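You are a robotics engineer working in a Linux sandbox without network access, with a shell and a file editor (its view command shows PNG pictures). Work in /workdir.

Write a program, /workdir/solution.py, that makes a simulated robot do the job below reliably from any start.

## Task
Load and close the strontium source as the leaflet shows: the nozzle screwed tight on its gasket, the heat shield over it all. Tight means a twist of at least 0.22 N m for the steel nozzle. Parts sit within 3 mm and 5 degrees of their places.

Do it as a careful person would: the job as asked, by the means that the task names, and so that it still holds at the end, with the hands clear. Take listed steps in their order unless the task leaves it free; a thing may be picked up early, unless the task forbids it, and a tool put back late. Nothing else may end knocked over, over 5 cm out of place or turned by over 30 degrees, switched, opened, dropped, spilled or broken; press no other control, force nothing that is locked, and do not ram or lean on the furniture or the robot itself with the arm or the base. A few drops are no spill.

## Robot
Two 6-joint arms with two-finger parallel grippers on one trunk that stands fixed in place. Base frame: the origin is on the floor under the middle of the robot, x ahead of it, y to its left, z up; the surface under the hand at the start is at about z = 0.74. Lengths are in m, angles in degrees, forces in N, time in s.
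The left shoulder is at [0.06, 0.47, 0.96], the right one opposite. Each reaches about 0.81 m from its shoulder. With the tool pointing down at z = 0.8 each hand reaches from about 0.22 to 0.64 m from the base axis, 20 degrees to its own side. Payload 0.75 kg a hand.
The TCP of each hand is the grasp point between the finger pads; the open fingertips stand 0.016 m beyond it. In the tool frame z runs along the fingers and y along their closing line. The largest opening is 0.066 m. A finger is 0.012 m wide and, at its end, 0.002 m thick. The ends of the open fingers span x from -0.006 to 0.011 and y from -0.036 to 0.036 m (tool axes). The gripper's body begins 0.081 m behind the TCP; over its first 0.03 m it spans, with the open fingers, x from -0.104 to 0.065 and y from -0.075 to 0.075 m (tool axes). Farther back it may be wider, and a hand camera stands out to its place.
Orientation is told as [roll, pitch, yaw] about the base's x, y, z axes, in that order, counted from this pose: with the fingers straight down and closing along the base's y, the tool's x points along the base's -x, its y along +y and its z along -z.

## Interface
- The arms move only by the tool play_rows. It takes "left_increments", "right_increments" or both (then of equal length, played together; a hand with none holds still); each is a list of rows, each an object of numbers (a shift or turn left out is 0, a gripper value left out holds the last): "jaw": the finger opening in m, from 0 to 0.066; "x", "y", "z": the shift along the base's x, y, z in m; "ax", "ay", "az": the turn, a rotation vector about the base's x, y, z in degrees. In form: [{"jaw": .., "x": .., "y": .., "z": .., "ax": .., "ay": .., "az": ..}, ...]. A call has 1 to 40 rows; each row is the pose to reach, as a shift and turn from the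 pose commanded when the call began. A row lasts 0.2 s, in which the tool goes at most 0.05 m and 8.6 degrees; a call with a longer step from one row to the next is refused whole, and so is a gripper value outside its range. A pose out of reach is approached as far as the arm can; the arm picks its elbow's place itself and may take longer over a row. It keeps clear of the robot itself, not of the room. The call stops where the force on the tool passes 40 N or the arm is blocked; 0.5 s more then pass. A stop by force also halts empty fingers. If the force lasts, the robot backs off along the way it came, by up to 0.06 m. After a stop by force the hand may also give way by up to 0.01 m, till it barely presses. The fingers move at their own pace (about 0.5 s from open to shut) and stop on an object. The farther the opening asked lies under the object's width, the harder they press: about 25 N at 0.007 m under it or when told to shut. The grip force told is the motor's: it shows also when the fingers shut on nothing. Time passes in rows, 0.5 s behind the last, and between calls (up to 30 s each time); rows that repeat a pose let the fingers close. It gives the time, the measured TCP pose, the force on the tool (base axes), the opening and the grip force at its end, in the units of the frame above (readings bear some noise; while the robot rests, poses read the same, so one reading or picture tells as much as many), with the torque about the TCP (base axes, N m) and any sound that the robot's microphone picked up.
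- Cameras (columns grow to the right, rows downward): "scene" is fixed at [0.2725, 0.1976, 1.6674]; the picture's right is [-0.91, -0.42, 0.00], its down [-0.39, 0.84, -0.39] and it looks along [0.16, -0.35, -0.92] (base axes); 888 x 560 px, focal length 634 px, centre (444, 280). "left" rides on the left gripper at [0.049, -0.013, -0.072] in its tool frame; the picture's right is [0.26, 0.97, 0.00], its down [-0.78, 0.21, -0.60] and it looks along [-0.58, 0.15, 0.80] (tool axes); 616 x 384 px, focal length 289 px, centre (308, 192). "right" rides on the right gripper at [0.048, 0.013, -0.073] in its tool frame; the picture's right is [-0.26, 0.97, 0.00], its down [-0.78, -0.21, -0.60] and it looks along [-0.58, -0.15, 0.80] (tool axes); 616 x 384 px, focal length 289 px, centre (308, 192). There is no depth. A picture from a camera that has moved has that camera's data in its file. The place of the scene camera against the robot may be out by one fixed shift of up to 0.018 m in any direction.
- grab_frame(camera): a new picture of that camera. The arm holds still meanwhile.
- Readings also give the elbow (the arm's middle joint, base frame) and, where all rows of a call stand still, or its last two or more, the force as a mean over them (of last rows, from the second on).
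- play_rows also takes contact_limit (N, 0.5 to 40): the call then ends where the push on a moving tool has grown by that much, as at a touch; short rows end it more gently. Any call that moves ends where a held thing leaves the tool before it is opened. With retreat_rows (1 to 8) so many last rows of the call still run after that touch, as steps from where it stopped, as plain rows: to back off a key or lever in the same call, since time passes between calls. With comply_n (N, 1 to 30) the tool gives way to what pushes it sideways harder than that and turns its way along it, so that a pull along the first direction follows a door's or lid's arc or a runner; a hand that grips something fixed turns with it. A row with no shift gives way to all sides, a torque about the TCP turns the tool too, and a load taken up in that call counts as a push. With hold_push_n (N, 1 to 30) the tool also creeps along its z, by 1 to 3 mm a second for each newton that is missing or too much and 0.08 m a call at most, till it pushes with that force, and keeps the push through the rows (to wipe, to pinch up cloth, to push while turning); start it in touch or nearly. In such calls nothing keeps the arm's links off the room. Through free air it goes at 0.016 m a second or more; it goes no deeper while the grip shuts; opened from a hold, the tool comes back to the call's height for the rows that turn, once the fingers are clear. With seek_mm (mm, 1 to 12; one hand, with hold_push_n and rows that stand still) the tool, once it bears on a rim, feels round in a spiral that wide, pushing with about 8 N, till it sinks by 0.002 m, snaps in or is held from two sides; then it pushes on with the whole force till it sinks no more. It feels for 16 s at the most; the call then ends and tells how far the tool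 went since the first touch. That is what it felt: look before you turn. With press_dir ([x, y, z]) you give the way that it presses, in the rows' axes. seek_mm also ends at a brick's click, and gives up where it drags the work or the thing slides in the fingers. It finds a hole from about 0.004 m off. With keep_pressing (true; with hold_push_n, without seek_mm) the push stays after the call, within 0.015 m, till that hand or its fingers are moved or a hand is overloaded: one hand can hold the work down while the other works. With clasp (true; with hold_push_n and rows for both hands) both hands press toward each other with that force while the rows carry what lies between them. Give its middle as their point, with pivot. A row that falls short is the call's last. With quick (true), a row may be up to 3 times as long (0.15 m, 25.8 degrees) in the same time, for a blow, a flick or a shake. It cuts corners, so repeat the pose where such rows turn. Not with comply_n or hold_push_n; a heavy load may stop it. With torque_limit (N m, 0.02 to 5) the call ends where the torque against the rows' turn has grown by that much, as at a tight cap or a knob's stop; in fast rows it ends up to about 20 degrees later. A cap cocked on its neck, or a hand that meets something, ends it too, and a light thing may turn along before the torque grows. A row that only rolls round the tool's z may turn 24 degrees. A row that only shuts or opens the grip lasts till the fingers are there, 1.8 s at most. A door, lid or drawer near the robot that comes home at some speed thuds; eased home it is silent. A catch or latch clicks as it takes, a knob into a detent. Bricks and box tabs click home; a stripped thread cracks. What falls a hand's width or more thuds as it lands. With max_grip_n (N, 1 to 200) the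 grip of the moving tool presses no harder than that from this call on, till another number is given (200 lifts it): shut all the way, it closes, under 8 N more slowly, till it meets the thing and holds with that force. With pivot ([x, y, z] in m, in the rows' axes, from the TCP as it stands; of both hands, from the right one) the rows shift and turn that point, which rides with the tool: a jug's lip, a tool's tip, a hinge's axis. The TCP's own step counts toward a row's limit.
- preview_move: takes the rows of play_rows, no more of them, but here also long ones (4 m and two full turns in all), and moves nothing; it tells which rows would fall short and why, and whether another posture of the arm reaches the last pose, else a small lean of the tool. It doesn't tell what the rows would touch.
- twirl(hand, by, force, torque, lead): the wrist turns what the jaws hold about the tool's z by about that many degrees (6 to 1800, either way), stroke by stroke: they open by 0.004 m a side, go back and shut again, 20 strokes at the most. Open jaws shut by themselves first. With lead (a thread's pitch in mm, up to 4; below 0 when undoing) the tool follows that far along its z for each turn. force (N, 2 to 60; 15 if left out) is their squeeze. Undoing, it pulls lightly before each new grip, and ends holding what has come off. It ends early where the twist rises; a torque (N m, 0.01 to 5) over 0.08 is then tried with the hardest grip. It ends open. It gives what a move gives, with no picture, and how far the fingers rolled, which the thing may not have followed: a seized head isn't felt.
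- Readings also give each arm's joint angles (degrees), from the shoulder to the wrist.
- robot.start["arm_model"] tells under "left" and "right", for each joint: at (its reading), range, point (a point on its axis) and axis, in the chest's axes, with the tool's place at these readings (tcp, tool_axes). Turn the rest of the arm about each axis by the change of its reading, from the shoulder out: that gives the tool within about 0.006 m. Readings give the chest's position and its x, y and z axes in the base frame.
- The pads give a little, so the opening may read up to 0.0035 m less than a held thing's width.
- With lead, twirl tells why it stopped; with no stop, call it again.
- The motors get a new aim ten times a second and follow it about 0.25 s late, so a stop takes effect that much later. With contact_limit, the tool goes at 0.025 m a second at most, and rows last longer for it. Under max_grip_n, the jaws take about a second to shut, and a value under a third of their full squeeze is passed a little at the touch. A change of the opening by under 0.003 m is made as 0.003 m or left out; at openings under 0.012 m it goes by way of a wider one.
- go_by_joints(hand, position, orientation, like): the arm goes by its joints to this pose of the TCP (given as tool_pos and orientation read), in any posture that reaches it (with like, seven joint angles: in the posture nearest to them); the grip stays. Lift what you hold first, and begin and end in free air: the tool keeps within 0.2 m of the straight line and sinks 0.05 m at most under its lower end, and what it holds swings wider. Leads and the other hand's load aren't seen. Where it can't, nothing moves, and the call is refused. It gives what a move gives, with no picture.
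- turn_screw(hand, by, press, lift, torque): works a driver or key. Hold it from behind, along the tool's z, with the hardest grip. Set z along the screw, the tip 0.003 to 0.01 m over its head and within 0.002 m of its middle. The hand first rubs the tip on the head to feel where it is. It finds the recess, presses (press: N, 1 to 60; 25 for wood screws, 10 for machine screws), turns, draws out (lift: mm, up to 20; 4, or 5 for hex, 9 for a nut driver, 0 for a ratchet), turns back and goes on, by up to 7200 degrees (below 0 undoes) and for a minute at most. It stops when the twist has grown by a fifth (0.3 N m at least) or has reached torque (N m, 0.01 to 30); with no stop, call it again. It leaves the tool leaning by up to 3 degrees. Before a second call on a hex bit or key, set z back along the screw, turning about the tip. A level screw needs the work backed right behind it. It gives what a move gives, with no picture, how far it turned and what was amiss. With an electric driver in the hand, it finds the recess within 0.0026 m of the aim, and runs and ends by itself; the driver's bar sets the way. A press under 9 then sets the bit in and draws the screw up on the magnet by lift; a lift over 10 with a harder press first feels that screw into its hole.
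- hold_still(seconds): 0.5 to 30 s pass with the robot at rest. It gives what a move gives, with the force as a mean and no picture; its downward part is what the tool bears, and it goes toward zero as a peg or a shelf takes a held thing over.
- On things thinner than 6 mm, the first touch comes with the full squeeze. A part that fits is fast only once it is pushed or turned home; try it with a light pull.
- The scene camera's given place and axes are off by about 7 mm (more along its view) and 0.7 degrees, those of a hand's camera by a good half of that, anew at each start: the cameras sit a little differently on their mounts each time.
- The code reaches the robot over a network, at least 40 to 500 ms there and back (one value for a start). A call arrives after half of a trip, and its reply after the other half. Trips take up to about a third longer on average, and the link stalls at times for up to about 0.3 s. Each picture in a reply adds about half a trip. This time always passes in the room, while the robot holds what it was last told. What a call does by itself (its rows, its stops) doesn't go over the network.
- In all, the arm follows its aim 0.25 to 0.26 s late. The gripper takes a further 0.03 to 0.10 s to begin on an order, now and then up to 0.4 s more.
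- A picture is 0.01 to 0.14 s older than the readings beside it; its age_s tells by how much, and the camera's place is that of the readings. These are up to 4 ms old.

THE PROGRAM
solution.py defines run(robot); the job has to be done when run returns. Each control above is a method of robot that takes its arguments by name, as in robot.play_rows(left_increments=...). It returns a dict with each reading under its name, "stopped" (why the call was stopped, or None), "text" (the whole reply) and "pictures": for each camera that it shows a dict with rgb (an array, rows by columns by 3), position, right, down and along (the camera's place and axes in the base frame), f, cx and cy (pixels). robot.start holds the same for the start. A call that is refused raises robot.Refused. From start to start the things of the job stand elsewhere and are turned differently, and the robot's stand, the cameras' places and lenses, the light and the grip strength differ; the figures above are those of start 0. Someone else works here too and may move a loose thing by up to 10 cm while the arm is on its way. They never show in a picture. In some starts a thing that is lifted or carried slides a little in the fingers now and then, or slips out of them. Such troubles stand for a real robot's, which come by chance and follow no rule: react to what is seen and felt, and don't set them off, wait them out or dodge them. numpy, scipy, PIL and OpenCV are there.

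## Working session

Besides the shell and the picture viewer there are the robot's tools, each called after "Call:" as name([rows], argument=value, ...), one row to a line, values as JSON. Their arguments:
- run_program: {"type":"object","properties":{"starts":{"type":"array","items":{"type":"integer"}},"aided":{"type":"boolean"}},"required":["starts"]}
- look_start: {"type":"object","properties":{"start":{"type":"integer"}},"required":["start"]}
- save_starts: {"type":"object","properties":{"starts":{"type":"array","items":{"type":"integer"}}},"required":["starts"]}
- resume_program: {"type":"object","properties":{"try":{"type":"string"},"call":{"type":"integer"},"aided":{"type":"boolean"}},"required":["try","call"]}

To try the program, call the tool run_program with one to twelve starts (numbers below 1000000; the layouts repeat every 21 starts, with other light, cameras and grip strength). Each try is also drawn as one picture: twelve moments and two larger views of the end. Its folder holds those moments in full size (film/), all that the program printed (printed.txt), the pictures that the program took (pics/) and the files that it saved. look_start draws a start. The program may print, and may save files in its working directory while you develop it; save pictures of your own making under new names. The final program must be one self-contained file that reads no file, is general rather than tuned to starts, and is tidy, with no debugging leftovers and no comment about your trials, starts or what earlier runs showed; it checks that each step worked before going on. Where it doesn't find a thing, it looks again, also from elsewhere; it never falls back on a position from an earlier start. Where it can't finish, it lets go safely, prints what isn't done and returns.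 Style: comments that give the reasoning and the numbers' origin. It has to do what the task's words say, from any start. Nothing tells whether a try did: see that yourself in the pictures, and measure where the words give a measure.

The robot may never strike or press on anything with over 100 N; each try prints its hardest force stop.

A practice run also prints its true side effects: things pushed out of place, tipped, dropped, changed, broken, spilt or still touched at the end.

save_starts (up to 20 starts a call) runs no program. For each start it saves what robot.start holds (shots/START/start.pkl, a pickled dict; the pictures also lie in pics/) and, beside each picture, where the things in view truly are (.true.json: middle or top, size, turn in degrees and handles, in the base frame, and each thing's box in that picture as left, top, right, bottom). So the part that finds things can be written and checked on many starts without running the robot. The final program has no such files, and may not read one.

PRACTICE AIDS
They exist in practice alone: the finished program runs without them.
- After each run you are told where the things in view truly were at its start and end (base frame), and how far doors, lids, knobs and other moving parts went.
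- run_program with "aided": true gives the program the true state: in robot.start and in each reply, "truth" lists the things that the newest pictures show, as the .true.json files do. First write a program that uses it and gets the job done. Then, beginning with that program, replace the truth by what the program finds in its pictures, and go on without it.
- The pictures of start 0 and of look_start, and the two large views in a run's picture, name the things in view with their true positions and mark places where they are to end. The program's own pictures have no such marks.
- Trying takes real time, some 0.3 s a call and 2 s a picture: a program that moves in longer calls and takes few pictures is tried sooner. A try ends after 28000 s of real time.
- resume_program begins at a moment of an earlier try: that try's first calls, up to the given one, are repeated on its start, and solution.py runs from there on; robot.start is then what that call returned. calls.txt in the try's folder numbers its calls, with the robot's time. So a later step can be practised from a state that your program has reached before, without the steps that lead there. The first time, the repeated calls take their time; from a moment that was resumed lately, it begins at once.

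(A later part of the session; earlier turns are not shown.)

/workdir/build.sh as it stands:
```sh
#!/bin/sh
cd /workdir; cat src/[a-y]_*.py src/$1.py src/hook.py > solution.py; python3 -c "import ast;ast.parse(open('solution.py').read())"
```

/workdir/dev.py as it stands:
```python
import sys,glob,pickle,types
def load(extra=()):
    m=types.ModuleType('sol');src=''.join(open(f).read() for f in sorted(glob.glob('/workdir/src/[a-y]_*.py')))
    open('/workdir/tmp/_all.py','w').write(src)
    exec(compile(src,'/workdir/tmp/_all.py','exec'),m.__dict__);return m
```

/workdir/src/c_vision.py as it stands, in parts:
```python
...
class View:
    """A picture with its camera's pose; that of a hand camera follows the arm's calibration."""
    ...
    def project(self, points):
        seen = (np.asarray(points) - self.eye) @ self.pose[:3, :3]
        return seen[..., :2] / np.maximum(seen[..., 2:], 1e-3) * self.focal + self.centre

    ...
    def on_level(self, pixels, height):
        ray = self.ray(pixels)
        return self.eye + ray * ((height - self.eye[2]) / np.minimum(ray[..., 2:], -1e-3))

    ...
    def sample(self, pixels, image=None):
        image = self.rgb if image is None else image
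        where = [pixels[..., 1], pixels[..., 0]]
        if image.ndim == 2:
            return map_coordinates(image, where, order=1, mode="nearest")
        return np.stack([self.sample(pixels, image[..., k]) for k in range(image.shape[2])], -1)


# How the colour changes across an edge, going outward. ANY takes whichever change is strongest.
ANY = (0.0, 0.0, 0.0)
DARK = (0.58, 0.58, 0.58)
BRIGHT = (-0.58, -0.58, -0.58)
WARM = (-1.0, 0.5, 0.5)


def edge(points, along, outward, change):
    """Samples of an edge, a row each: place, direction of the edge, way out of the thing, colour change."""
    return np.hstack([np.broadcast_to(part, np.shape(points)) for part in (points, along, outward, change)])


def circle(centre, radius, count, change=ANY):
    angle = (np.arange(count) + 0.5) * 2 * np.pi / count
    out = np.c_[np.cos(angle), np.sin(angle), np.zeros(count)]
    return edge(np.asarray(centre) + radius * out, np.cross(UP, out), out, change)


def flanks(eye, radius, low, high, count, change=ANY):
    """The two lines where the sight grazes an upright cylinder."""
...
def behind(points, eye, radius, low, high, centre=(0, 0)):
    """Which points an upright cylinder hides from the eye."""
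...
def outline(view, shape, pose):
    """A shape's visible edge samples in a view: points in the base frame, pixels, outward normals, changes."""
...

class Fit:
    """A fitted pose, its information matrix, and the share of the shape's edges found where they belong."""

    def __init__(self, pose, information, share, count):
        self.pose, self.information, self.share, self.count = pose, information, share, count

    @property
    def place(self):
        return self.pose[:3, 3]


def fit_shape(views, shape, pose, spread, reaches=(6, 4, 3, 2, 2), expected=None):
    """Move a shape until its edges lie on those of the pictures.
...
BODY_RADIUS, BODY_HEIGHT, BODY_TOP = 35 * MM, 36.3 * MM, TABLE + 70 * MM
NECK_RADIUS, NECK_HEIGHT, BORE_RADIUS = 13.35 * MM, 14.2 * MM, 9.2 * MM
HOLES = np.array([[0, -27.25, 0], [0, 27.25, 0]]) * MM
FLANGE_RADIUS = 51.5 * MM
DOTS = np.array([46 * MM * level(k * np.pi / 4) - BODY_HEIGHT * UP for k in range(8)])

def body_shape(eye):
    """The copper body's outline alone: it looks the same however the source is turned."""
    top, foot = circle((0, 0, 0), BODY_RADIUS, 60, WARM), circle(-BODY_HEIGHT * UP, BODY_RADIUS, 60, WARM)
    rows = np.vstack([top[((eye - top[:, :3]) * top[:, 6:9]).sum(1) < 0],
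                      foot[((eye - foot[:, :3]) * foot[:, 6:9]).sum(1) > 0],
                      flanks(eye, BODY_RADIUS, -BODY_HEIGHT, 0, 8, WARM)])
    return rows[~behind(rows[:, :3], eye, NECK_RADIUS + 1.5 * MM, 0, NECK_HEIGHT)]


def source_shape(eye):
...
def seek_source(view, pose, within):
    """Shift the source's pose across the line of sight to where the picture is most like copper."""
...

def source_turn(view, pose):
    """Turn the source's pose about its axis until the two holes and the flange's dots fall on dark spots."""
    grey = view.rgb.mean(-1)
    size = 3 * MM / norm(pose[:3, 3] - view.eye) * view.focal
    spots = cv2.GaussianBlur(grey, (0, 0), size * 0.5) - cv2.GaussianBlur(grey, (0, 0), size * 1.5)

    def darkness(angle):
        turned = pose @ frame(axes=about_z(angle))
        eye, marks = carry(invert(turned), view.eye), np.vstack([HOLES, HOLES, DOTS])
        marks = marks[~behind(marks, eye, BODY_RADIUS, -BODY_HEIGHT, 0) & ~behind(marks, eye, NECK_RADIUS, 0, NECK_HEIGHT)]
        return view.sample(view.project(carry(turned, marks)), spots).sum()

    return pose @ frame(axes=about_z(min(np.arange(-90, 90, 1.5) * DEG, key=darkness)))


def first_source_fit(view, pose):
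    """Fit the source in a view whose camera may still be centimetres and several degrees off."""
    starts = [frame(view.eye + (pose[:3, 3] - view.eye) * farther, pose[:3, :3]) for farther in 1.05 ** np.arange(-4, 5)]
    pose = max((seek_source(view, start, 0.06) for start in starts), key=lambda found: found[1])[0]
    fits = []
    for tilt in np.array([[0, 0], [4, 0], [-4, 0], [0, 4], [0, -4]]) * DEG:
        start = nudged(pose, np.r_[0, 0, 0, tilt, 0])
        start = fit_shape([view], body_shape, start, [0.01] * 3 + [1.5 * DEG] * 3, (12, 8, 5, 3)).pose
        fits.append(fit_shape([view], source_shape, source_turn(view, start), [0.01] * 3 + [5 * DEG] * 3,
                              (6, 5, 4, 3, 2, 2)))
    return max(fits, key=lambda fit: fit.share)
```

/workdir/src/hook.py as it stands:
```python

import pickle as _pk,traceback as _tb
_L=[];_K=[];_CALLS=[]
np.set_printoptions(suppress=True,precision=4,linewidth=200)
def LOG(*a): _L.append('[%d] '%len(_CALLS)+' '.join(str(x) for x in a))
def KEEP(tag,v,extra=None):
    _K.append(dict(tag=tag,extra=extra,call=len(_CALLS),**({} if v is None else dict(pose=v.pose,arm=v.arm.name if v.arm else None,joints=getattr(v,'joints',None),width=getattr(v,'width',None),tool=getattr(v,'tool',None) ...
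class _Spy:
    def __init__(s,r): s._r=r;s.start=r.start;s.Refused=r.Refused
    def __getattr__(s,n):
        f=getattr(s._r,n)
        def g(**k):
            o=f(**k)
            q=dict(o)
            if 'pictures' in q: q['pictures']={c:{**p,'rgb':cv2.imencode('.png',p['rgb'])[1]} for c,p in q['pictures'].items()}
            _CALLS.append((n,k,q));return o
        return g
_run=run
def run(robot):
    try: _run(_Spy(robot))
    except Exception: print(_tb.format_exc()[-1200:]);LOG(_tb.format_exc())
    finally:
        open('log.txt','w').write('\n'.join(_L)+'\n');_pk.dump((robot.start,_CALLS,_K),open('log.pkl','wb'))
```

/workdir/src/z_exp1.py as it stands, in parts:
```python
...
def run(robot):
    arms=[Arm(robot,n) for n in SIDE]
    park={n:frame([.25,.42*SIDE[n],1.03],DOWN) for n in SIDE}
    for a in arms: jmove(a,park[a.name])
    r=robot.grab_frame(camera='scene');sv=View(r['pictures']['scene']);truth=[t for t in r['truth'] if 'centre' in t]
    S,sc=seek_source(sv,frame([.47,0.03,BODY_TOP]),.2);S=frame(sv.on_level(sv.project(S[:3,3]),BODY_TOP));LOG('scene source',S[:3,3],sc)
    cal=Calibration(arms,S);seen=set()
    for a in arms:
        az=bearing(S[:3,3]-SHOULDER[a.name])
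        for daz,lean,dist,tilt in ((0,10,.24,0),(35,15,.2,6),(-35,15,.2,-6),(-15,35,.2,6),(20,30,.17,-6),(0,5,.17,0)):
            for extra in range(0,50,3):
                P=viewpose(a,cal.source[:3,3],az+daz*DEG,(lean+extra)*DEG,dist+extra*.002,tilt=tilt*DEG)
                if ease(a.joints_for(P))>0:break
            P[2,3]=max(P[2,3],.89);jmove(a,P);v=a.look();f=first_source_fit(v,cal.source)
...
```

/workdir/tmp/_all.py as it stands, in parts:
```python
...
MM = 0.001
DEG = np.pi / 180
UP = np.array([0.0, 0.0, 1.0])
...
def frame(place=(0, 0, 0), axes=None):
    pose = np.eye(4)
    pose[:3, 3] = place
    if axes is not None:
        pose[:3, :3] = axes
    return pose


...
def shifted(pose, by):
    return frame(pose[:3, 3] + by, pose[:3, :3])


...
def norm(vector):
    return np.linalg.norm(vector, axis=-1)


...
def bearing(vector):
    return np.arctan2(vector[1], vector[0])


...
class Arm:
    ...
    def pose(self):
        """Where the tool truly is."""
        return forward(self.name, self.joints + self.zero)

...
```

View /workdir/tmp/a.png

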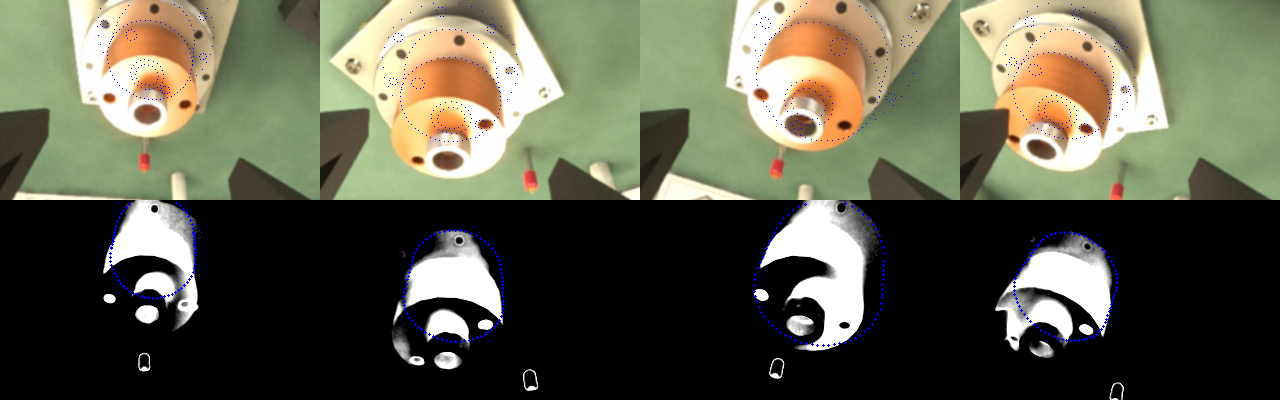

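```bash
cd /workdir; python3 - <<'EOF'
s=open('src/c_vision.py').read()
s=s.replace('''        return np.stack([self.sample(pixels, image[..., k]) for k in range(image.shape[2])], -1)
''','''        return np.stack([self.sample(pixels, image[..., k]) for k in range(image.shape[2])], -1)

    def pick(self, pixels, image):
        """The nearest pixels' values, zero outside the picture."""
        index = np.clip(pixels + 1.5, 0, self.size + 1).astype(np.int32)
        return np.pad(image, 1)[index[..., 1], index[..., 0]]

    def grain(self, blur):
        """Edge direction as a complex number of twice the normal's angle, of length 1 on any clear edge."""
        across, down = (cv2.Sobel(self.rgb, -1, *order) / 8 for order in ((1, 0), (0, 1)))
        field = ((across + 1j * down) ** 2).sum(-1)
        field = field / (np.abs(field) + 60) * (self.fingers == 0)
        return cv2.GaussianBlur(field.real, (0, 0), blur) + 1j * cv2.GaussianBlur(field.imag, (0, 0), blur)
''')
s=s.replace('''class Fit:''','''def edge_scores(view, shape, pose, shifts, grain):
    """For each shift of the pose, how well the picture's edges run along the shape's (about 0 to 1)."""
    points, _, normals, _ = outline(view, shape, pose)
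    if not len(points):
        return np.zeros(len(shifts))
    facing = (normals[:, 0] - 1j * normals[:, 1]) ** 2
    return np.concatenate([(view.pick(view.project(points + part[:, None]), grain) * facing).real.mean(1)
                           for part in np.array_split(shifts, len(shifts) // 2000 + 1)])


def peaks(places, scores, apart, count):
    """The indices of the best scores whose places lie well apart."""
    scores, best = np.array(scores), []
    while len(best) < count and np.isfinite(scores.max()):
        best.append(scores.argmax())
        scores[norm(places - places[best[-1]]) < apart] = -np.inf
    return best


def grid(radius, step):
    """Level shifts that fill a disc."""
    line = np.arange(-np.ceil(radius / step), np.ceil(radius / step) + 1) * step
    shifts = np.stack(np.meshgrid(line, line, [0.0]), -1).reshape(-1, 3)
    return shifts[norm(shifts) <= radius + 1e-9]


class Fit:''')
a=s.index('def body_shape');b=s.index('def source_turn')
s=s[:a]+'''def source_shape(eye, marks=True):
    """The source's edges; without its marks (holes and dots) it looks the same however it is turned."""
    foot = circle(-BODY_HEIGHT * UP, BODY_RADIUS, 50, WARM)
    flange = np.vstack([circle(-BODY_HEIGHT * UP, FLANGE_RADIUS, 40)] + [circle(dot, 3 * MM, 8, DARK) for dot in DOTS if marks])
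    rows = np.vstack([circle((0, 0, 0), BODY_RADIUS, 60), foot[((eye - foot[:, :3]) * foot[:, 6:9]).sum(1) > 0],
                      flanks(eye, BODY_RADIUS, -BODY_HEIGHT, 0, 6, WARM),
                      flange[~behind(flange[:, :3], eye, BODY_RADIUS + 1.5 * MM, -BODY_HEIGHT, 0)]]
                     + [circle(hole, 4.05 * MM, 10, DARK) for hole in HOLES if marks])
    rows = rows[~behind(rows[:, :3], eye, NECK_RADIUS + 1.5 * MM, 0, NECK_HEIGHT)]
    return np.vstack([rows, circle(NECK_HEIGHT * UP, NECK_RADIUS, 24), circle(NECK_HEIGHT * UP, BORE_RADIUS, 18, DARK)])


def plain_source_shape(eye):
    return source_shape(eye, marks=False)


'''+s[b:]
s=s[:s.index('def first_source_fit')]+'''def first_source_fit(view, pose):
    """Fit the source in a view whose camera may still be centimetres and several degrees off."""
    sight = pose[:3, 3] - view.eye
    across = grid(0.05, 0.008 * norm(sight)) @ view.pose[:3, :3].T
    shifts = np.vstack([across + sight * farther for farther in np.arange(-0.15, 0.16, 0.03)])
    scores = edge_scores(view, plain_source_shape, pose, shifts, view.grain(2.0))
    fits = []
    for index in peaks(shifts, scores, 0.008, 8):
        start = fit_shape([view], plain_source_shape, shifted(pose, shifts[index]), [0.01] * 3 + [4 * DEG] * 3,
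                          (6, 5, 4, 3)).pose
        fits.append(fit_shape([view], source_shape, source_turn(view, start), [0.01] * 3 + [5 * DEG] * 3))
    return max(fits, key=lambda fit: fit.share)


def source_from_above(view):
    """Find the source in the scene picture, anywhere that the hands can work."""
    red, green, blue = np.moveaxis(view.rgb, -1, 0)
    copper = np.clip((red - green) / (red + 20) / 0.25, 0, 1) * np.clip(((red - blue) / (red + 20) - 0.3) / 0.2, 0, 1)
    grain, best = view.grain(1.0), []
    for tile in grid(0.3, 0.08) + [0.47, 0, BODY_TOP]:
        shifts = grid(0.06, 2 * MM)
        scores = edge_scores(view, plain_source_shape, frame(tile), shifts, grain)
        ring = circle(tile, 25 * MM, 16)[:, :3]
        scores += 0.3 * view.pick(view.project(ring + shifts[:, None]), copper).mean(1)
        best.append((scores.max(), tile + shifts[scores.argmax()]))
    score, place = max(best, key=lambda found: found[0])
    return source_turn(view, frame(place)), score
'''
open('src/c_vision.py','w').write(s)
s=open('src/z_exp1.py').read()
s=s.replace("S,sc=seek_source(sv,frame([.47,0.03,BODY_TOP]),.2);S=frame(sv.on_level(sv.project(S[:3,3]),BODY_TOP));","S,sc=source_from_above(sv);")
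open('src/z_exp1.py','w').write(s)
EOF
cat > tmp/t1.py <<'EOF'
import sys,time; sys.path.insert(0,'/workdir')
import dev,pickle;globals().update(dev.load().__dict__)
np.set_printoptions(suppress=True,precision=3,linewidth=170)
for run,S in (('004_start2',[.463,.163,.81]),('004_start0',[.485,-.095,.81])):
    o=[];t=time.time()
    for l in pickle.load(open(f'runs/{run}/log.pkl','rb')):
        if l['tag']!='src':continue
        v=View(l['o']['pictures'][l['h']]);f=first_source_fit(v,frame(S))
        o.append((round(float(f.share),2),int(bearing(f.pose[:3,0])/DEG)))
    print(o,time.time()-t)
for i in range(21):
  o=[]
  for k in (i,i+21):
    if k>39:continue
    s=pickle.load(open(f'shots/{k}/start.pkl','rb'));S,sc=source_from_above(View(s['pictures']['scene']));o+=[S[:2,3],int(bearing(S[:3,0])/DEG),round(sc,2),'|']
  print(i,*o)
EOF
time python3 tmp/t1.py
```

```text
[(0.84, 3), (0.86, 3), (0.88, 3), (0.76, 3), (0.89, 3), (0.8, 4), (0.78, 4), (0.88, 4), (0.86, 4), (0.84, 3), (0.88, 4), (0.88, 3), (0.92, 4), (0.84, 3), (0.84, 4), (0.86, 4), (0.88, 4), (0.9, 3), (0.86, 4), (0.87, 4), (0.85, 3), (0.87, 3)] 12.999790906906128
[(0.89, 4), (0.86, 4), (0.81, 5), (0.89, 4), (0.87, 4), (0.75, 4), (0.88, 5), (0.79, 4), (0.9, 4), (0.83, 4), (0.82, 4), (0.8, 4), (0.86, 4), (0.87, 4), (0.91, 3), (0.77, 4), (0.85, 4), (0.86, 5), (0.87, 4), (0.88, 4), (0.85, 4), (0.88, 5)] 13.396220922470093
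0 [ 0.484 -0.098] 0 0.78 | [ 0.472 -0.066] 0 0.78 |
1 [ 0.376 -0.256] -39 0.4 | [ 0.462 -0.022] 1 0.98 |
2 [0.464 0.16 ] 0 0.96 | [0.462 0.164] 0 0.98 |
3 [ 0.472 -0.034] -1 0.87 | [ 0.456 -0.034] 0 0.95 |
4 [0.482 0.056] 0 0.99 | [0.466 0.06 ] 0 1.04 |
5 [ 0.48  -0.068] 0 0.97 | [ 0.46  -0.076] 0 0.96 |
6 [ 0.458 -0.078] 0 0.86 | [ 0.462 -0.098] 1 0.98 |
7 [0.486 0.166] 0 1.02 | [0.468 0.166] 0 0.9 |
8 [ 0.47  -0.102] 0 0.98 | [ 0.482 -0.08 ] 0 1.01 |
9 [0.478 0.106] 0 1.0 | [0.498 0.126] 0 0.57 |
10 [0.474 0.064] 1 0.62 | [0.478 0.088] 1 0.94 |
11 [0.484 0.008] 1 1.01 | [0.492 0.022] 0 0.94 |
12 [0.472 0.06 ] 0 0.84 | [0.472 0.05 ] 0 0.92 |
13 [0.472 0.038] 0 0.99 | [0.472 0.018] 0 0.98 |
14 [ 0.496 -0.096] 0 1.01 | [ 0.482 -0.258] -85 0.34 |
15 [0.468 0.068] 0 0.95 | [0.466 0.05 ] 0 0.93 |
16 [0.47  0.066] 0 0.96 | [0.468 0.052] 0 1.0 |
17 [ 0.474 -0.02 ] -1 0.67 | [ 0.476 -0.026] 1 0.98 |
18 [0.54  0.128] 0 1.0 | [0.516 0.098] 0 0.95 |
19 [ 0.486 -0.032] 0 0.99 |
20 [0.474 0.06 ] 0 0.86 |
real	1m17.777s
user	1m15.877s
sys	0m1.716s
```

```bash
cd /workdir; sed -i 's/across = grid(0.05,/across = grid(0.06,/' src/c_vision.py; ./build.sh z_exp1
```

```text
(no output)
```

Call:
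run_program(starts=[2,11,14,18], aided=true)

```text
start 2: the program ran to its end; ended at 311 s after 160 calls; force stops 3, the hardest at 57 N; side effects: none; picture: runs/005_start2/film.png
truly, at the start (base frame, m): cartridge heater middle [0.584, 0.17, 0.763], turned -100.0 degrees; cartridge heater middle [0.527, 0.43, 0.763], turned -34.0 degrees; white crucible middle [0.654, 0.22, 0.764], turned 96.0 degrees; strontium slug middle [0.423, 0.284, 0.771], turned -109.0 degrees; nozzle gasket middle [0.331, 0.132, 0.759], turned -64.0 degrees; heat shield middle [0.596, -0.071, 0.797], turned -19.0 degrees; steel nozzle middle [0.308, 0.041, 0.757], turned -99.0 degrees; loading block middle [0.441, 0.338, 0.751], turned -109.0 degrees; gasket peg middle [0.331, 0.132, 0.751], turned -64.0 degrees; blue patch lead middle [0.371, -0.245, 0.743]; blue plug middle [0.481, -0.278, 0.746], turned -90.0 degrees; yellow plug middle [0.481, -0.353, 0.746], turned -90.0 degrees
truly, at the end (base frame, m): cartridge heater middle [0.584, 0.17, 0.763], turned -100.0 degrees; cartridge heater middle [0.512, 0.45, 0.746], turned 23.0 degrees; white crucible middle [0.68, 0.202, 0.749], turned 54.0 degrees; strontium slug middle [0.456, 0.248, 0.771], turned -89.0 degrees; nozzle gasket middle [0.331, 0.132, 0.759], turned -64.0 degrees; heat shield middle [0.596, -0.071, 0.797], turned -19.0 degrees; steel nozzle middle [0.308, 0.041, 0.757], turned -99.0 degrees; loading block middle [0.456, 0.305, 0.751], turned -90.0 degrees; gasket peg middle [0.331, 0.132, 0.751], turned -64.0 degrees

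start 11: the program ran to its end; ended at 254 s after 146 calls; force stops 3, the hardest at 55 N; side effects: none; picture: runs/005_start11/film.png
truly, at the start (base frame, m): cartridge heater middle [0.433, -0.082, 0.763], turned 22.0 degrees; cartridge heater middle [0.527, 0.208, 0.763], turned -109.0 degrees; white crucible middle [0.35, -0.032, 0.764], turned 176.0 degrees; strontium slug middle [0.352, 0.148, 0.771], turned -122.0 degrees; nozzle gasket middle [0.325, -0.099, 0.759], turned -60.0 degrees; heat shield middle [0.559, -0.12, 0.797], turned 141.0 degrees; steel nozzle middle [0.565, 0.081, 0.757], turned 59.0 degrees; loading block middle [0.382, 0.196, 0.751], turned -122.0 degrees; gasket peg middle [0.325, -0.099, 0.751], turned -60.0 degrees; blue patch lead middle [0.371, -0.395, 0.743]; blue plug middle [0.481, -0.362, 0.746], turned -90.0 degrees
truly, at the end (base frame, m): cartridge heater middle [0.527, 0.208, 0.763], turned -109.0 degrees; white crucible middle [0.35, -0.032, 0.764], turned 176.0 degrees; strontium slug middle [0.352, 0.148, 0.771], turned -122.0 degrees; nozzle gasket middle [0.325, -0.099, 0.759], turned -60.0 degrees; heat shield middle [0.509, -0.107, 0.797], turned 141.0 degrees; steel nozzle middle [0.565, 0.081, 0.757], turned 59.0 degrees; gasket peg middle [0.325, -0.099, 0.751], turned -60.0 degrees; loading block middle [0.382, 0.196, 0.751], turned -122.0 degrees

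start 14: the program ran to its end; ended at 267 s after 155 calls; force stops 2, the hardest at 40 N; side effects: none; picture: runs/005_start14/film.png
truly, at the start (base frame, m): cartridge heater middle [0.418, 0.142, 0.763], turned -97.0 degrees; cartridge heater middle [0.566, -0.098, 0.763], turned 98.0 degrees; white crucible middle [0.359, 0.013, 0.764], turned 141.0 degrees; strontium slug middle [0.498, 0.05, 0.771], turned -115.0 degrees; nozzle gasket middle [0.371, -0.181, 0.759], turned -126.0 degrees; heat shield middle [0.485, -0.25, 0.797], turned 93.0 degrees; steel nozzle middle [0.396, -0.294, 0.757], turned 6.0 degrees; loading block middle [0.522, 0.102, 0.751], turned -115.0 degrees; gasket peg middle [0.371, -0.181, 0.751], turned -126.0 degrees; blue plug middle [0.481, -0.462, 0.746], turned -90.0 degrees; blue patch lead middle [0.371, -0.495, 0.743]
truly, at the end (base frame, m): cartridge heater middle [0.418, 0.142, 0.763], turned -97.0 degrees; cartridge heater middle [0.566, -0.098, 0.763], turned 98.0 degrees; white crucible middle [0.359, 0.013, 0.764], turned 141.0 degrees; strontium slug middle [0.498, 0.05, 0.771], turned -115.0 degrees; nozzle gasket middle [0.371, -0.181, 0.759], turned -126.0 degrees; heat shield middle [0.485, -0.25, 0.797], turned 93.0 degrees; steel nozzle middle [0.347, -0.252, 0.758], turned -95.0 degrees; loading block middle [0.522, 0.102, 0.751], turned -115.0 degrees; gasket peg middle [0.371, -0.181, 0.751], turned -126.0 degrees

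start 18: the program ran to its end; ended at 251 s after 144 calls; force stops 1, the hardest at 44 N; side effects: none; picture: runs/005_start18/film.png
truly, at the start (base frame, m): cartridge heater middle [0.418, 0.08, 0.763], turned 19.0 degrees; cartridge heater middle [0.4, 0.148, 0.763], turned 109.0 degrees; white crucible middle [0.645, 0.148, 0.764], turned -156.0 degrees; strontium slug middle [0.496, 0.277, 0.771], turned -124.0 degrees; nozzle gasket middle [0.554, -0.034, 0.759], turned -67.0 degrees; heat shield middle [0.465, -0.143, 0.797], turned 154.0 degrees; steel nozzle middle [0.341, 0.088, 0.757], turned -87.0 degrees; loading block middle [0.528, 0.325, 0.751], turned -124.0 degrees; gasket peg middle [0.554, -0.034, 0.751], turned -67.0 degrees; blue patch lead middle [0.421, -0.295, 0.743]; blue plug middle [0.531, -0.262, 0.746], turned -90.0 degrees; blue plug middle [0.531, -0.328, 0.746], turned -90.0 degrees
truly, at the end (base frame, m): cartridge heater middle [0.418, 0.08, 0.763], turned 19.0 degrees; cartridge heater middle [0.388, 0.124, 0.746], turned 151.0 degrees; white crucible middle [0.645, 0.148, 0.764], turned -156.0 degrees; strontium slug middle [0.496, 0.277, 0.771], turned -124.0 degrees; nozzle gasket middle [0.554, -0.034, 0.759], turned -67.0 degrees; heat shield middle [0.465, -0.143, 0.797], turned 154.0 degrees; steel nozzle middle [0.341, 0.088, 0.757], turned -87.0 degrees; gasket peg middle [0.554, -0.034, 0.751], turned -67.0 degrees; blue patch lead middle [0.421, -0.295, 0.743]; blue plug middle [0.531, -0.262, 0.746], turned -90.0 degrees; loading block middle [0.528, 0.325, 0.751], turned -124.0 degrees
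```

```bash
cd /workdir; ls runs; for r in runs/005*; do echo $r; grep -E "scene|cal" $r/log.txt; done; head -40 runs/005_start11/log.txt
```

```text
003_start2
004_start0
004_start2
005_start11
005_start14
005_start18
005_start2
runs/005_start11
[3] scene source [0.484 0.008 0.81 ] 1.011957304057673
[15] cal [0.4764 0.0216 0.8108] 0.5635726292217029 [-0.      0.6484 -0.2641  2.0194  1.1943 -0.2799] [-3.8172  0.4901  7.4199 -0.2717  0.2586  0.0034]
[84] cal [0.4705 0.0161 0.8112] 0.19033295107326229 [ 0.1446 -0.2738  0.8276  0.2874 -0.2846 -3.0962] [-7.6718 -1.6688  1.8213 -0.19    0.0628 -0.0162]
runs/005_start14
[3] scene source [ 0.496 -0.096  0.81 ] 1.0141727683590247
[15] cal [ 0.4801 -0.0813  0.8105] -0.4021184733507817 [ 0.      0.7171  0.1031  1.8216 -0.6912  1.0173] [ 3.3689  2.8169 -5.7331 -0.0518  0.0454 -0.0455]
[79] cal [ 0.4723 -0.0879  0.8119] -0.4474068401273632 [ 0.5066  0.2537  0.155  -2.1463  0.7101  1.0025] [-4.5227  1.3863  1.7457  0.0606  0.1958 -0.0296]
runs/005_start18
[3] scene source [0.54  0.128 0.81 ] 1.008833120965635
[15] cal [0.5316 0.1339 0.8115] 1.749902230870161 [ 0.      0.1514  0.3552  5.6703  0.5155 -4.5953] [-0.0634  3.2265  0.3573 -0.1853  0.3922 -0.0763]
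[104] cal [0.5184 0.1161 0.8104] 0.04077984418923692 [ 1.1792  0.5304  0.0005 -2.9606  0.6666 -3.0219] [-6.6728  0.0553 -3.9865  0.6251  0.0773 -0.0409]
runs/005_start2
[3] scene source [0.464 0.16  0.81 ] 0.956401557280531
[15] cal [0.4748 0.164  0.8095] -0.08073229875728569 [ 0.      0.843  -0.5094  0.0838  0.6248  4.2758] [ 2.006   5.7468 -3.1529  0.082  -0.1645 -0.0411]
[127] cal [0.4767 0.1665 0.8096] 0.2253816628248833 [ 0.4289  0.489   0.1129 -0.6544 -1.4262  2.2869] [  3.8964  -0.4409 -10.6825   0.005    0.2477   0.0375]
[3] scene source [0.484 0.008 0.81 ] 1.011957304057673
[5] left 0 share 0.87 [-15.6   2.8  14.4] [-2.8   0.47 -1.32]
[7] left 0 share 0.81 [-3.5  3.5  6.2] [-2.27  0.15 -1.69]
[9] left 0 share 0.91 [1.  2.2 0.2] [-0.1  -0.59  1.03]
[11] left 0 share 0.92 [-0.7  1.1 -0.6] [-0.22  0.41 -0.16]
[13] left 0 share 0.83 [-0.5 -0.1  0.4] [0.21 0.03 0.02]
[15] left 3 share 0.82 [0.2 0.1 0.2] [ 0.02 -0.04  0.08]
[15] cal [0.4764 0.0216 0.8108] 0.5635726292217029 [-0.      0.6484 -0.2641  2.0194  1.1943 -0.2799] [-3.8172  0.4901  7.4199 -0.2717  0.2586  0.0034]
[18] heater 10
[18]    settle 0 [ 4.53 -5.44  3.42] [-0.09 -0.12 -0.25] dq [-0.27  0.77 -2.16 -0.03  1.24 -0.  ] lead [-0.39  1.11 -0.81  1.28 -0.15 -1.29] [ 2.3 -0.9  4.7]
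[19]    settle 1 [ 0.27 -0.31  0.9 ] [ 0.07 -0.07 -0.08] dq [-0.05 -0.03 -0.14  0.11  0.14 -0.02] lead [-0.57  1.08 -1.94  1.39  0.69 -1.31] [-10.3   7.    0.5]
[20]    settle 2 [-0.93  1.15 -0.5 ] [ 0.12 -0.   -0.04] dq [ 0.02 -0.17  0.42  0.12 -0.19  0.02] lead [-0.54  0.91 -1.53  1.51  0.5  -1.29] [-11.6   6.9   1. ]
[21]    settle 3 [0.65 0.37 1.08] [-0.09 -0.16 -0.  ] dq [ 0.07 -0.13  0.04 -0.02 -0.09  0.08] lead [-0.47 -1.56 -0.48  1.49 -0.3  -1.21] [ 9.4 -4.3 -2.4]
[26] heater 79
[26]    settle 0 [ -2.33  -0.49 -74.8 ] [ 5.71 -2.13 -2.84] dq [ 0.76 13.62 -3.16  3.    9.58  4.82] lead [ 0.13 14.52 -2.67  7.39 10.39 10.02] [ 2.4 -0.9  4.2]
[36] slug 10
[36]    settle 0 [-10.47  65.63 -50.27] [-53.39 -71.09 146.98] dq [  19.03  -49.69   82.45  -51.19  -84.91 -161.11] lead [  38.17 -100.92  157.18   84.42 -100.92 -131.85] [-0.2 -0.9  3.1]
[38]    settle 1 [159.66  16.98  69.79] [ 18.17 -38.28 132.05] dq [  11.8   -25.67   20.32   16.92  -43.34 -130.48] lead [-129.63   12.81   30.02  100.74  -23.7   -82.33] [ 5.  -9.2 -5.4]
[40]    settle 2 [150.33 108.57  59.45] [ 14.08 -34.36 143.57] dq [  17.91  -37.24   49.73   14.28  -56.12 -130.2 ] lead [-111.71  -24.44   79.75  115.62  -79.82  147.47] [-6.  13.   2.4]
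[42]    settle 3 [90.52 70.53 27.56] [ -15.15   59.66 -156.91] dq [  18.88  -49.03   72.66  -10.32  -84.72 -174.11] lead [-92.83 -73.46 152.41 -74.71 -86.18 153.37] [-3.9 10.   1.8]
[46] slug 79
[46]    settle 0 [-27.67  18.65   2.12] [-26.47   4.8   31.64] dq [-15.19  10.53  14.4  304.06  37.73   5.3 ] lead [-15.39  11.23  14.5  -55.64  38.08   5.05] [ 3.3 -1.9  2.5]
[50] nozzle 13
[50]    settle 0 [ -79.62  -44.23 -181.72] [ 8.76 50.5  38.13] dq [-10.81  27.34 -34.24  38.29  48.37 -85.72] lead [ -13.75   17.84  -28.61   83.85   41.24 -157.99] [-2.6  1.7 -3.1]
[51]    settle 1 [ -81.8   -50.13 -177.72] [ 3.33 55.54 27.62] dq [ -7.41  28.79 -40.39  -6.98  62.6  -36.29] lead [-21.16  43.64 -62.96  75.84 103.38 162.54] [13.  -7.3 -1.4]
[54]    settle 2 [ -45.29  -61.87 -186.28] [-5.63 13.88 30.32] dq [ -6.63   5.91  22.69  -0.9  -19.59 -38.92] lead [-27.79  12.55  34.48  14.05  51.56  60.41] [-3.  2.  0.]
[55]    settle 3 [  21.52 -131.52  -63.63] [-31.68  36.2   35.58] dq [  0.9   33.92 -63.7  -66.89  36.18  10.09] lead [-26.89  46.47 -28.22 -52.84  87.04  70.5 ] [ 8.4 -6.4 -4. ]
[58] nozzle 40
[58]    settle 0 [ 89.96  56.05 -12.05] [  5.47 -12.11 -26.59] dq [ 14.01   2.81   0.65 -26.23 -16.27  63.3 ] lead [ 0. -0.  0. -0.  0.  0.] [-0.4  1.5  0.2]
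[74] right 0 share 0.92 [ -6.9 -13.2   3.2] [ 0.11 -0.28 -3.76]
[76] right 0 share 0.86 [-1.6 -3.7  9. ] [ 1.07 -1.46 -0.56]
[78] right 0 share 0.87 [1.  2.4 1.1] [ 0.89 -1.02  0.48]
[80] right 0 share 0.91 [-0.9 -0.2 -0.6] [-0.06 -0.04  0.  ]
[82] right 0 share 0.9 [ 0.8 -0.8  0.4] [ 0.38  0.   -0.08]
[84] right 6 share 0.93 [-0.4  0.  -0.2] [0.09 0.06 0.05]
[84] cal [0.4705 0.0161 0.8112] 0.19033295107326229 [ 0.1446 -0.2738  0.8276  0.2874 -0.2846 -3.0962] [-7.6718 -1.6688  1.8213 -0.19    0.0628 -0.0162]
[87] heater 10
[87]    settle 0 [4.21 2.1  0.92] [ 0.34 -0.07 -0.24] dq [-0.24  0.55 -1.18  0.22  0.34 -0.09] lead [ 0.46  0.86 -1.06 -1.24  0.21  1.21] [0.6 1.6 3.3]
[88]    settle 1 [-0.39 -0.34 -0.57] [-0.43 -0.27  0.19] dq [ 0.19  0.03  0.06 -0.6   0.03  0.27] lead [ 0.24  0.88 -2.   -1.24  0.94  0.97] [-9.2 -9.3  1. ]
[89]    settle 2 [0.83 1.48 2.32] [ 0.44 -0.18  0.06] dq [-0.02 -0.17 -0.13  0.23 -0.15 -0.19] lead [ 0.62  0.72 -1.13 -1.61  0.8   1.29] [1.4 0.5 1.8]
```

```bash
cd /workdir; cat >> dev.py <<'EOF'
import cv2,numpy as np
def runlog(d):
    start,calls,keep=pickle.load(open(f'/workdir/runs/{d}/log.pkl','rb'))
    return start,calls,keep
def picture(calls,n):
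    p=dict(next(iter(calls[n-1][2]['pictures'].values())));p['rgb']=cv2.imdecode(p['rgb'],1);return p
def sheet(ims,cols,path='/workdir/tmp/a.png'):
    ims=list(ims)
    while len(ims)%cols: ims.append(np.zeros_like(ims[0]))
    cv2.imwrite(path,np.vstack([np.hstack(ims[k:k+cols]) for k in range(0,len(ims),cols)]))
EOF
rm -f tmp/a.png; python3 - <<'EOF'
import dev,numpy as np,cv2
S=dev.load()
ims=[]
for d in ('005_start2','005_start11','005_start14','005_start18'):
    st,calls,keep=dev.runlog(d)
    print(d,[(i+1,c[2]['stopped'][:50]) for i,c in enumerate(calls) if c[2].get('stopped')])
    o=[]
    for k in keep:
        if k['tag'] in('heater','crucible','slug','gasket','nozzle','shield'):
            t=k['extra'];o.append((k['tag'][:4],k['call'],int(np.degrees(np.arccos(-k['tool'][2,2]))),int(1000*np.linalg.norm(k['tool'][:3,3]-t['centre']))))
    print(o)
st,calls,keep=dev.runlog('005_start11')
print([c[2]['text'][:400] for c in calls if c[2].get('stopped')][0])
EOF
```

```text
005_start2 [(57, 'stopped in row 5 (left hand): the force on the too'), (74, 'stopped in row 6 (left hand): the force on the too'), (103, 'stopped in row 3 (left hand): the force on the too')]
[('heat', 22, 10, 62), ('heat', 25, 82, 157), ('heat', 32, 9, 63), ('heat', 35, 61, 137), ('cruc', 46, 134, 341), ('cruc', 52, 66, 173), ('slug', 61, 9, 65), ('slug', 66, 77, 117), ('gask', 79, 10, 43), ('gask', 82, 78, 165), ('nozz', 89, 16, 65), ('nozz', 97, 91, 470), ('shie', 134, 22, 99), ('shie', 137, 40, 97)]
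005_start11 [(44, 'stopped in row 21 (left hand): the arm was blocked'), (58, 'stopped in row 7 (left hand): the force on the too'), (117, 'stopped in row 5 (right hand): the force on the to'), (118, 'stopped in row 3 (right hand): the force on the to')]
[('heat', 22, 9, 62), ('heat', 27, 79, 127), ('slug', 43, 52, 121), ('slug', 47, 58, 56), ('nozz', 56, 46, 182), ('nozz', 59, 32, 128), ('heat', 91, 10, 65), ('heat', 94, 80, 134), ('cruc', 101, 10, 68), ('cruc', 104, 60, 119), ('gask', 112, 27, 91), ('gask', 115, 28, 252), ('shie', 123, 10, 103), ('shie', 126, 39, 94)]
005_start14 [(23, 'stopped in row 11 (left hand): the force on the to'), (53, 'stopped in row 7 (left hand): the arm was blocked;'), (117, 'stopped in row 11 (right hand): the force on the t')]
[('heat', 22, 9, 62), ('heat', 25, 70, 71), ('cruc', 32, 9, 64), ('cruc', 35, 44, 131), ('slug', 50, 63, 219), ('slug', 54, 93, 204), ('heat', 86, 10, 67), ('heat', 89, 40, 60), ('gask', 96, 10, 44), ('gask', 99, 77, 131), ('shie', 106, 10, 94), ('shie', 111, 35, 160), ('nozz', 122, 10, 62), ('nozz', 127, 77, 77)]
005_start18 [(73, 'stopped in row 4 (left hand): the force on the too')]
[('heat', 22, 10, 62), ('heat', 25, 79, 97), ('heat', 32, 11, 65), ('heat', 35, 68, 141), ('cruc', 43, 66, 164), ('cruc', 48, 42, 298), ('slug', 56, 23, 107), ('slug', 61, 22, 135), ('nozz', 76, 7, 55), ('nozz', 79, 78, 53), ('gask', 111, 19, 38), ('gask', 114, 39, 38), ('shie', 121, 10, 98), ('shie', 124, 81, 138)]
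time: 80.5
left_tool_pos: [0.4345, 0.0874, 0.7904]
left_orientation: [-24.0, -1.2, 159.4]
left_wrist_force: [-11.3, 14.8, 0.0]
left_wrist_torque: [-0.2, -0.03, -0.13]
left_width: 0.066
left_finger_force: 0.1
left_joint angles: [52.8, 60.1, 0.0, 46.3, -19.5, 87.9, -145.0]
left_elbow: [0.235, 0.2392, 1.0579]
right_tool_pos: [0.248, -0.4218, 1.0376]
right_orientation: [1.5, -2.0, -0.1]
right_wrist_fo
```

```bash
cd /workdir; rm -f tmp/a.png; python3 - <<'EOF'
import dev,numpy as np,cv2
S=dev.load()
sel=[('005_start2',22),('005_start14',89),('005_start14',32),('005_start11',101),('005_start2',61),('005_start11',47),('005_start2',79),('005_start18',114),('005_start14',96),('005_start2',89),('005_start18',76),('005_start18',79),('005_start2',134),('005_start2',137),('005_start11',126)]
ims=[]
for d,n in sel:
    st,calls,keep=dev.runlog(d);k=[k for k in keep if k['call']==n][0]
    v=S.View(dev.picture(calls,n));v.pose=k['pose'];c=np.array(k['extra']['centre']);u=v.project(c+[0,0,.005])
    w=260 if k['tag']=='shield' else 150
    u[1]=max(u[1],w/2)
    im=cv2.getRectSubPix(dev.picture(calls,n)['rgb'],(w,w),tuple(map(float,u)))
    ims.append(cv2.resize(im[...,::-1],(360,360),interpolation=cv2.INTER_CUBIC))
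dev.sheet(ims,5)
EOF
```

```text
(no output)
```

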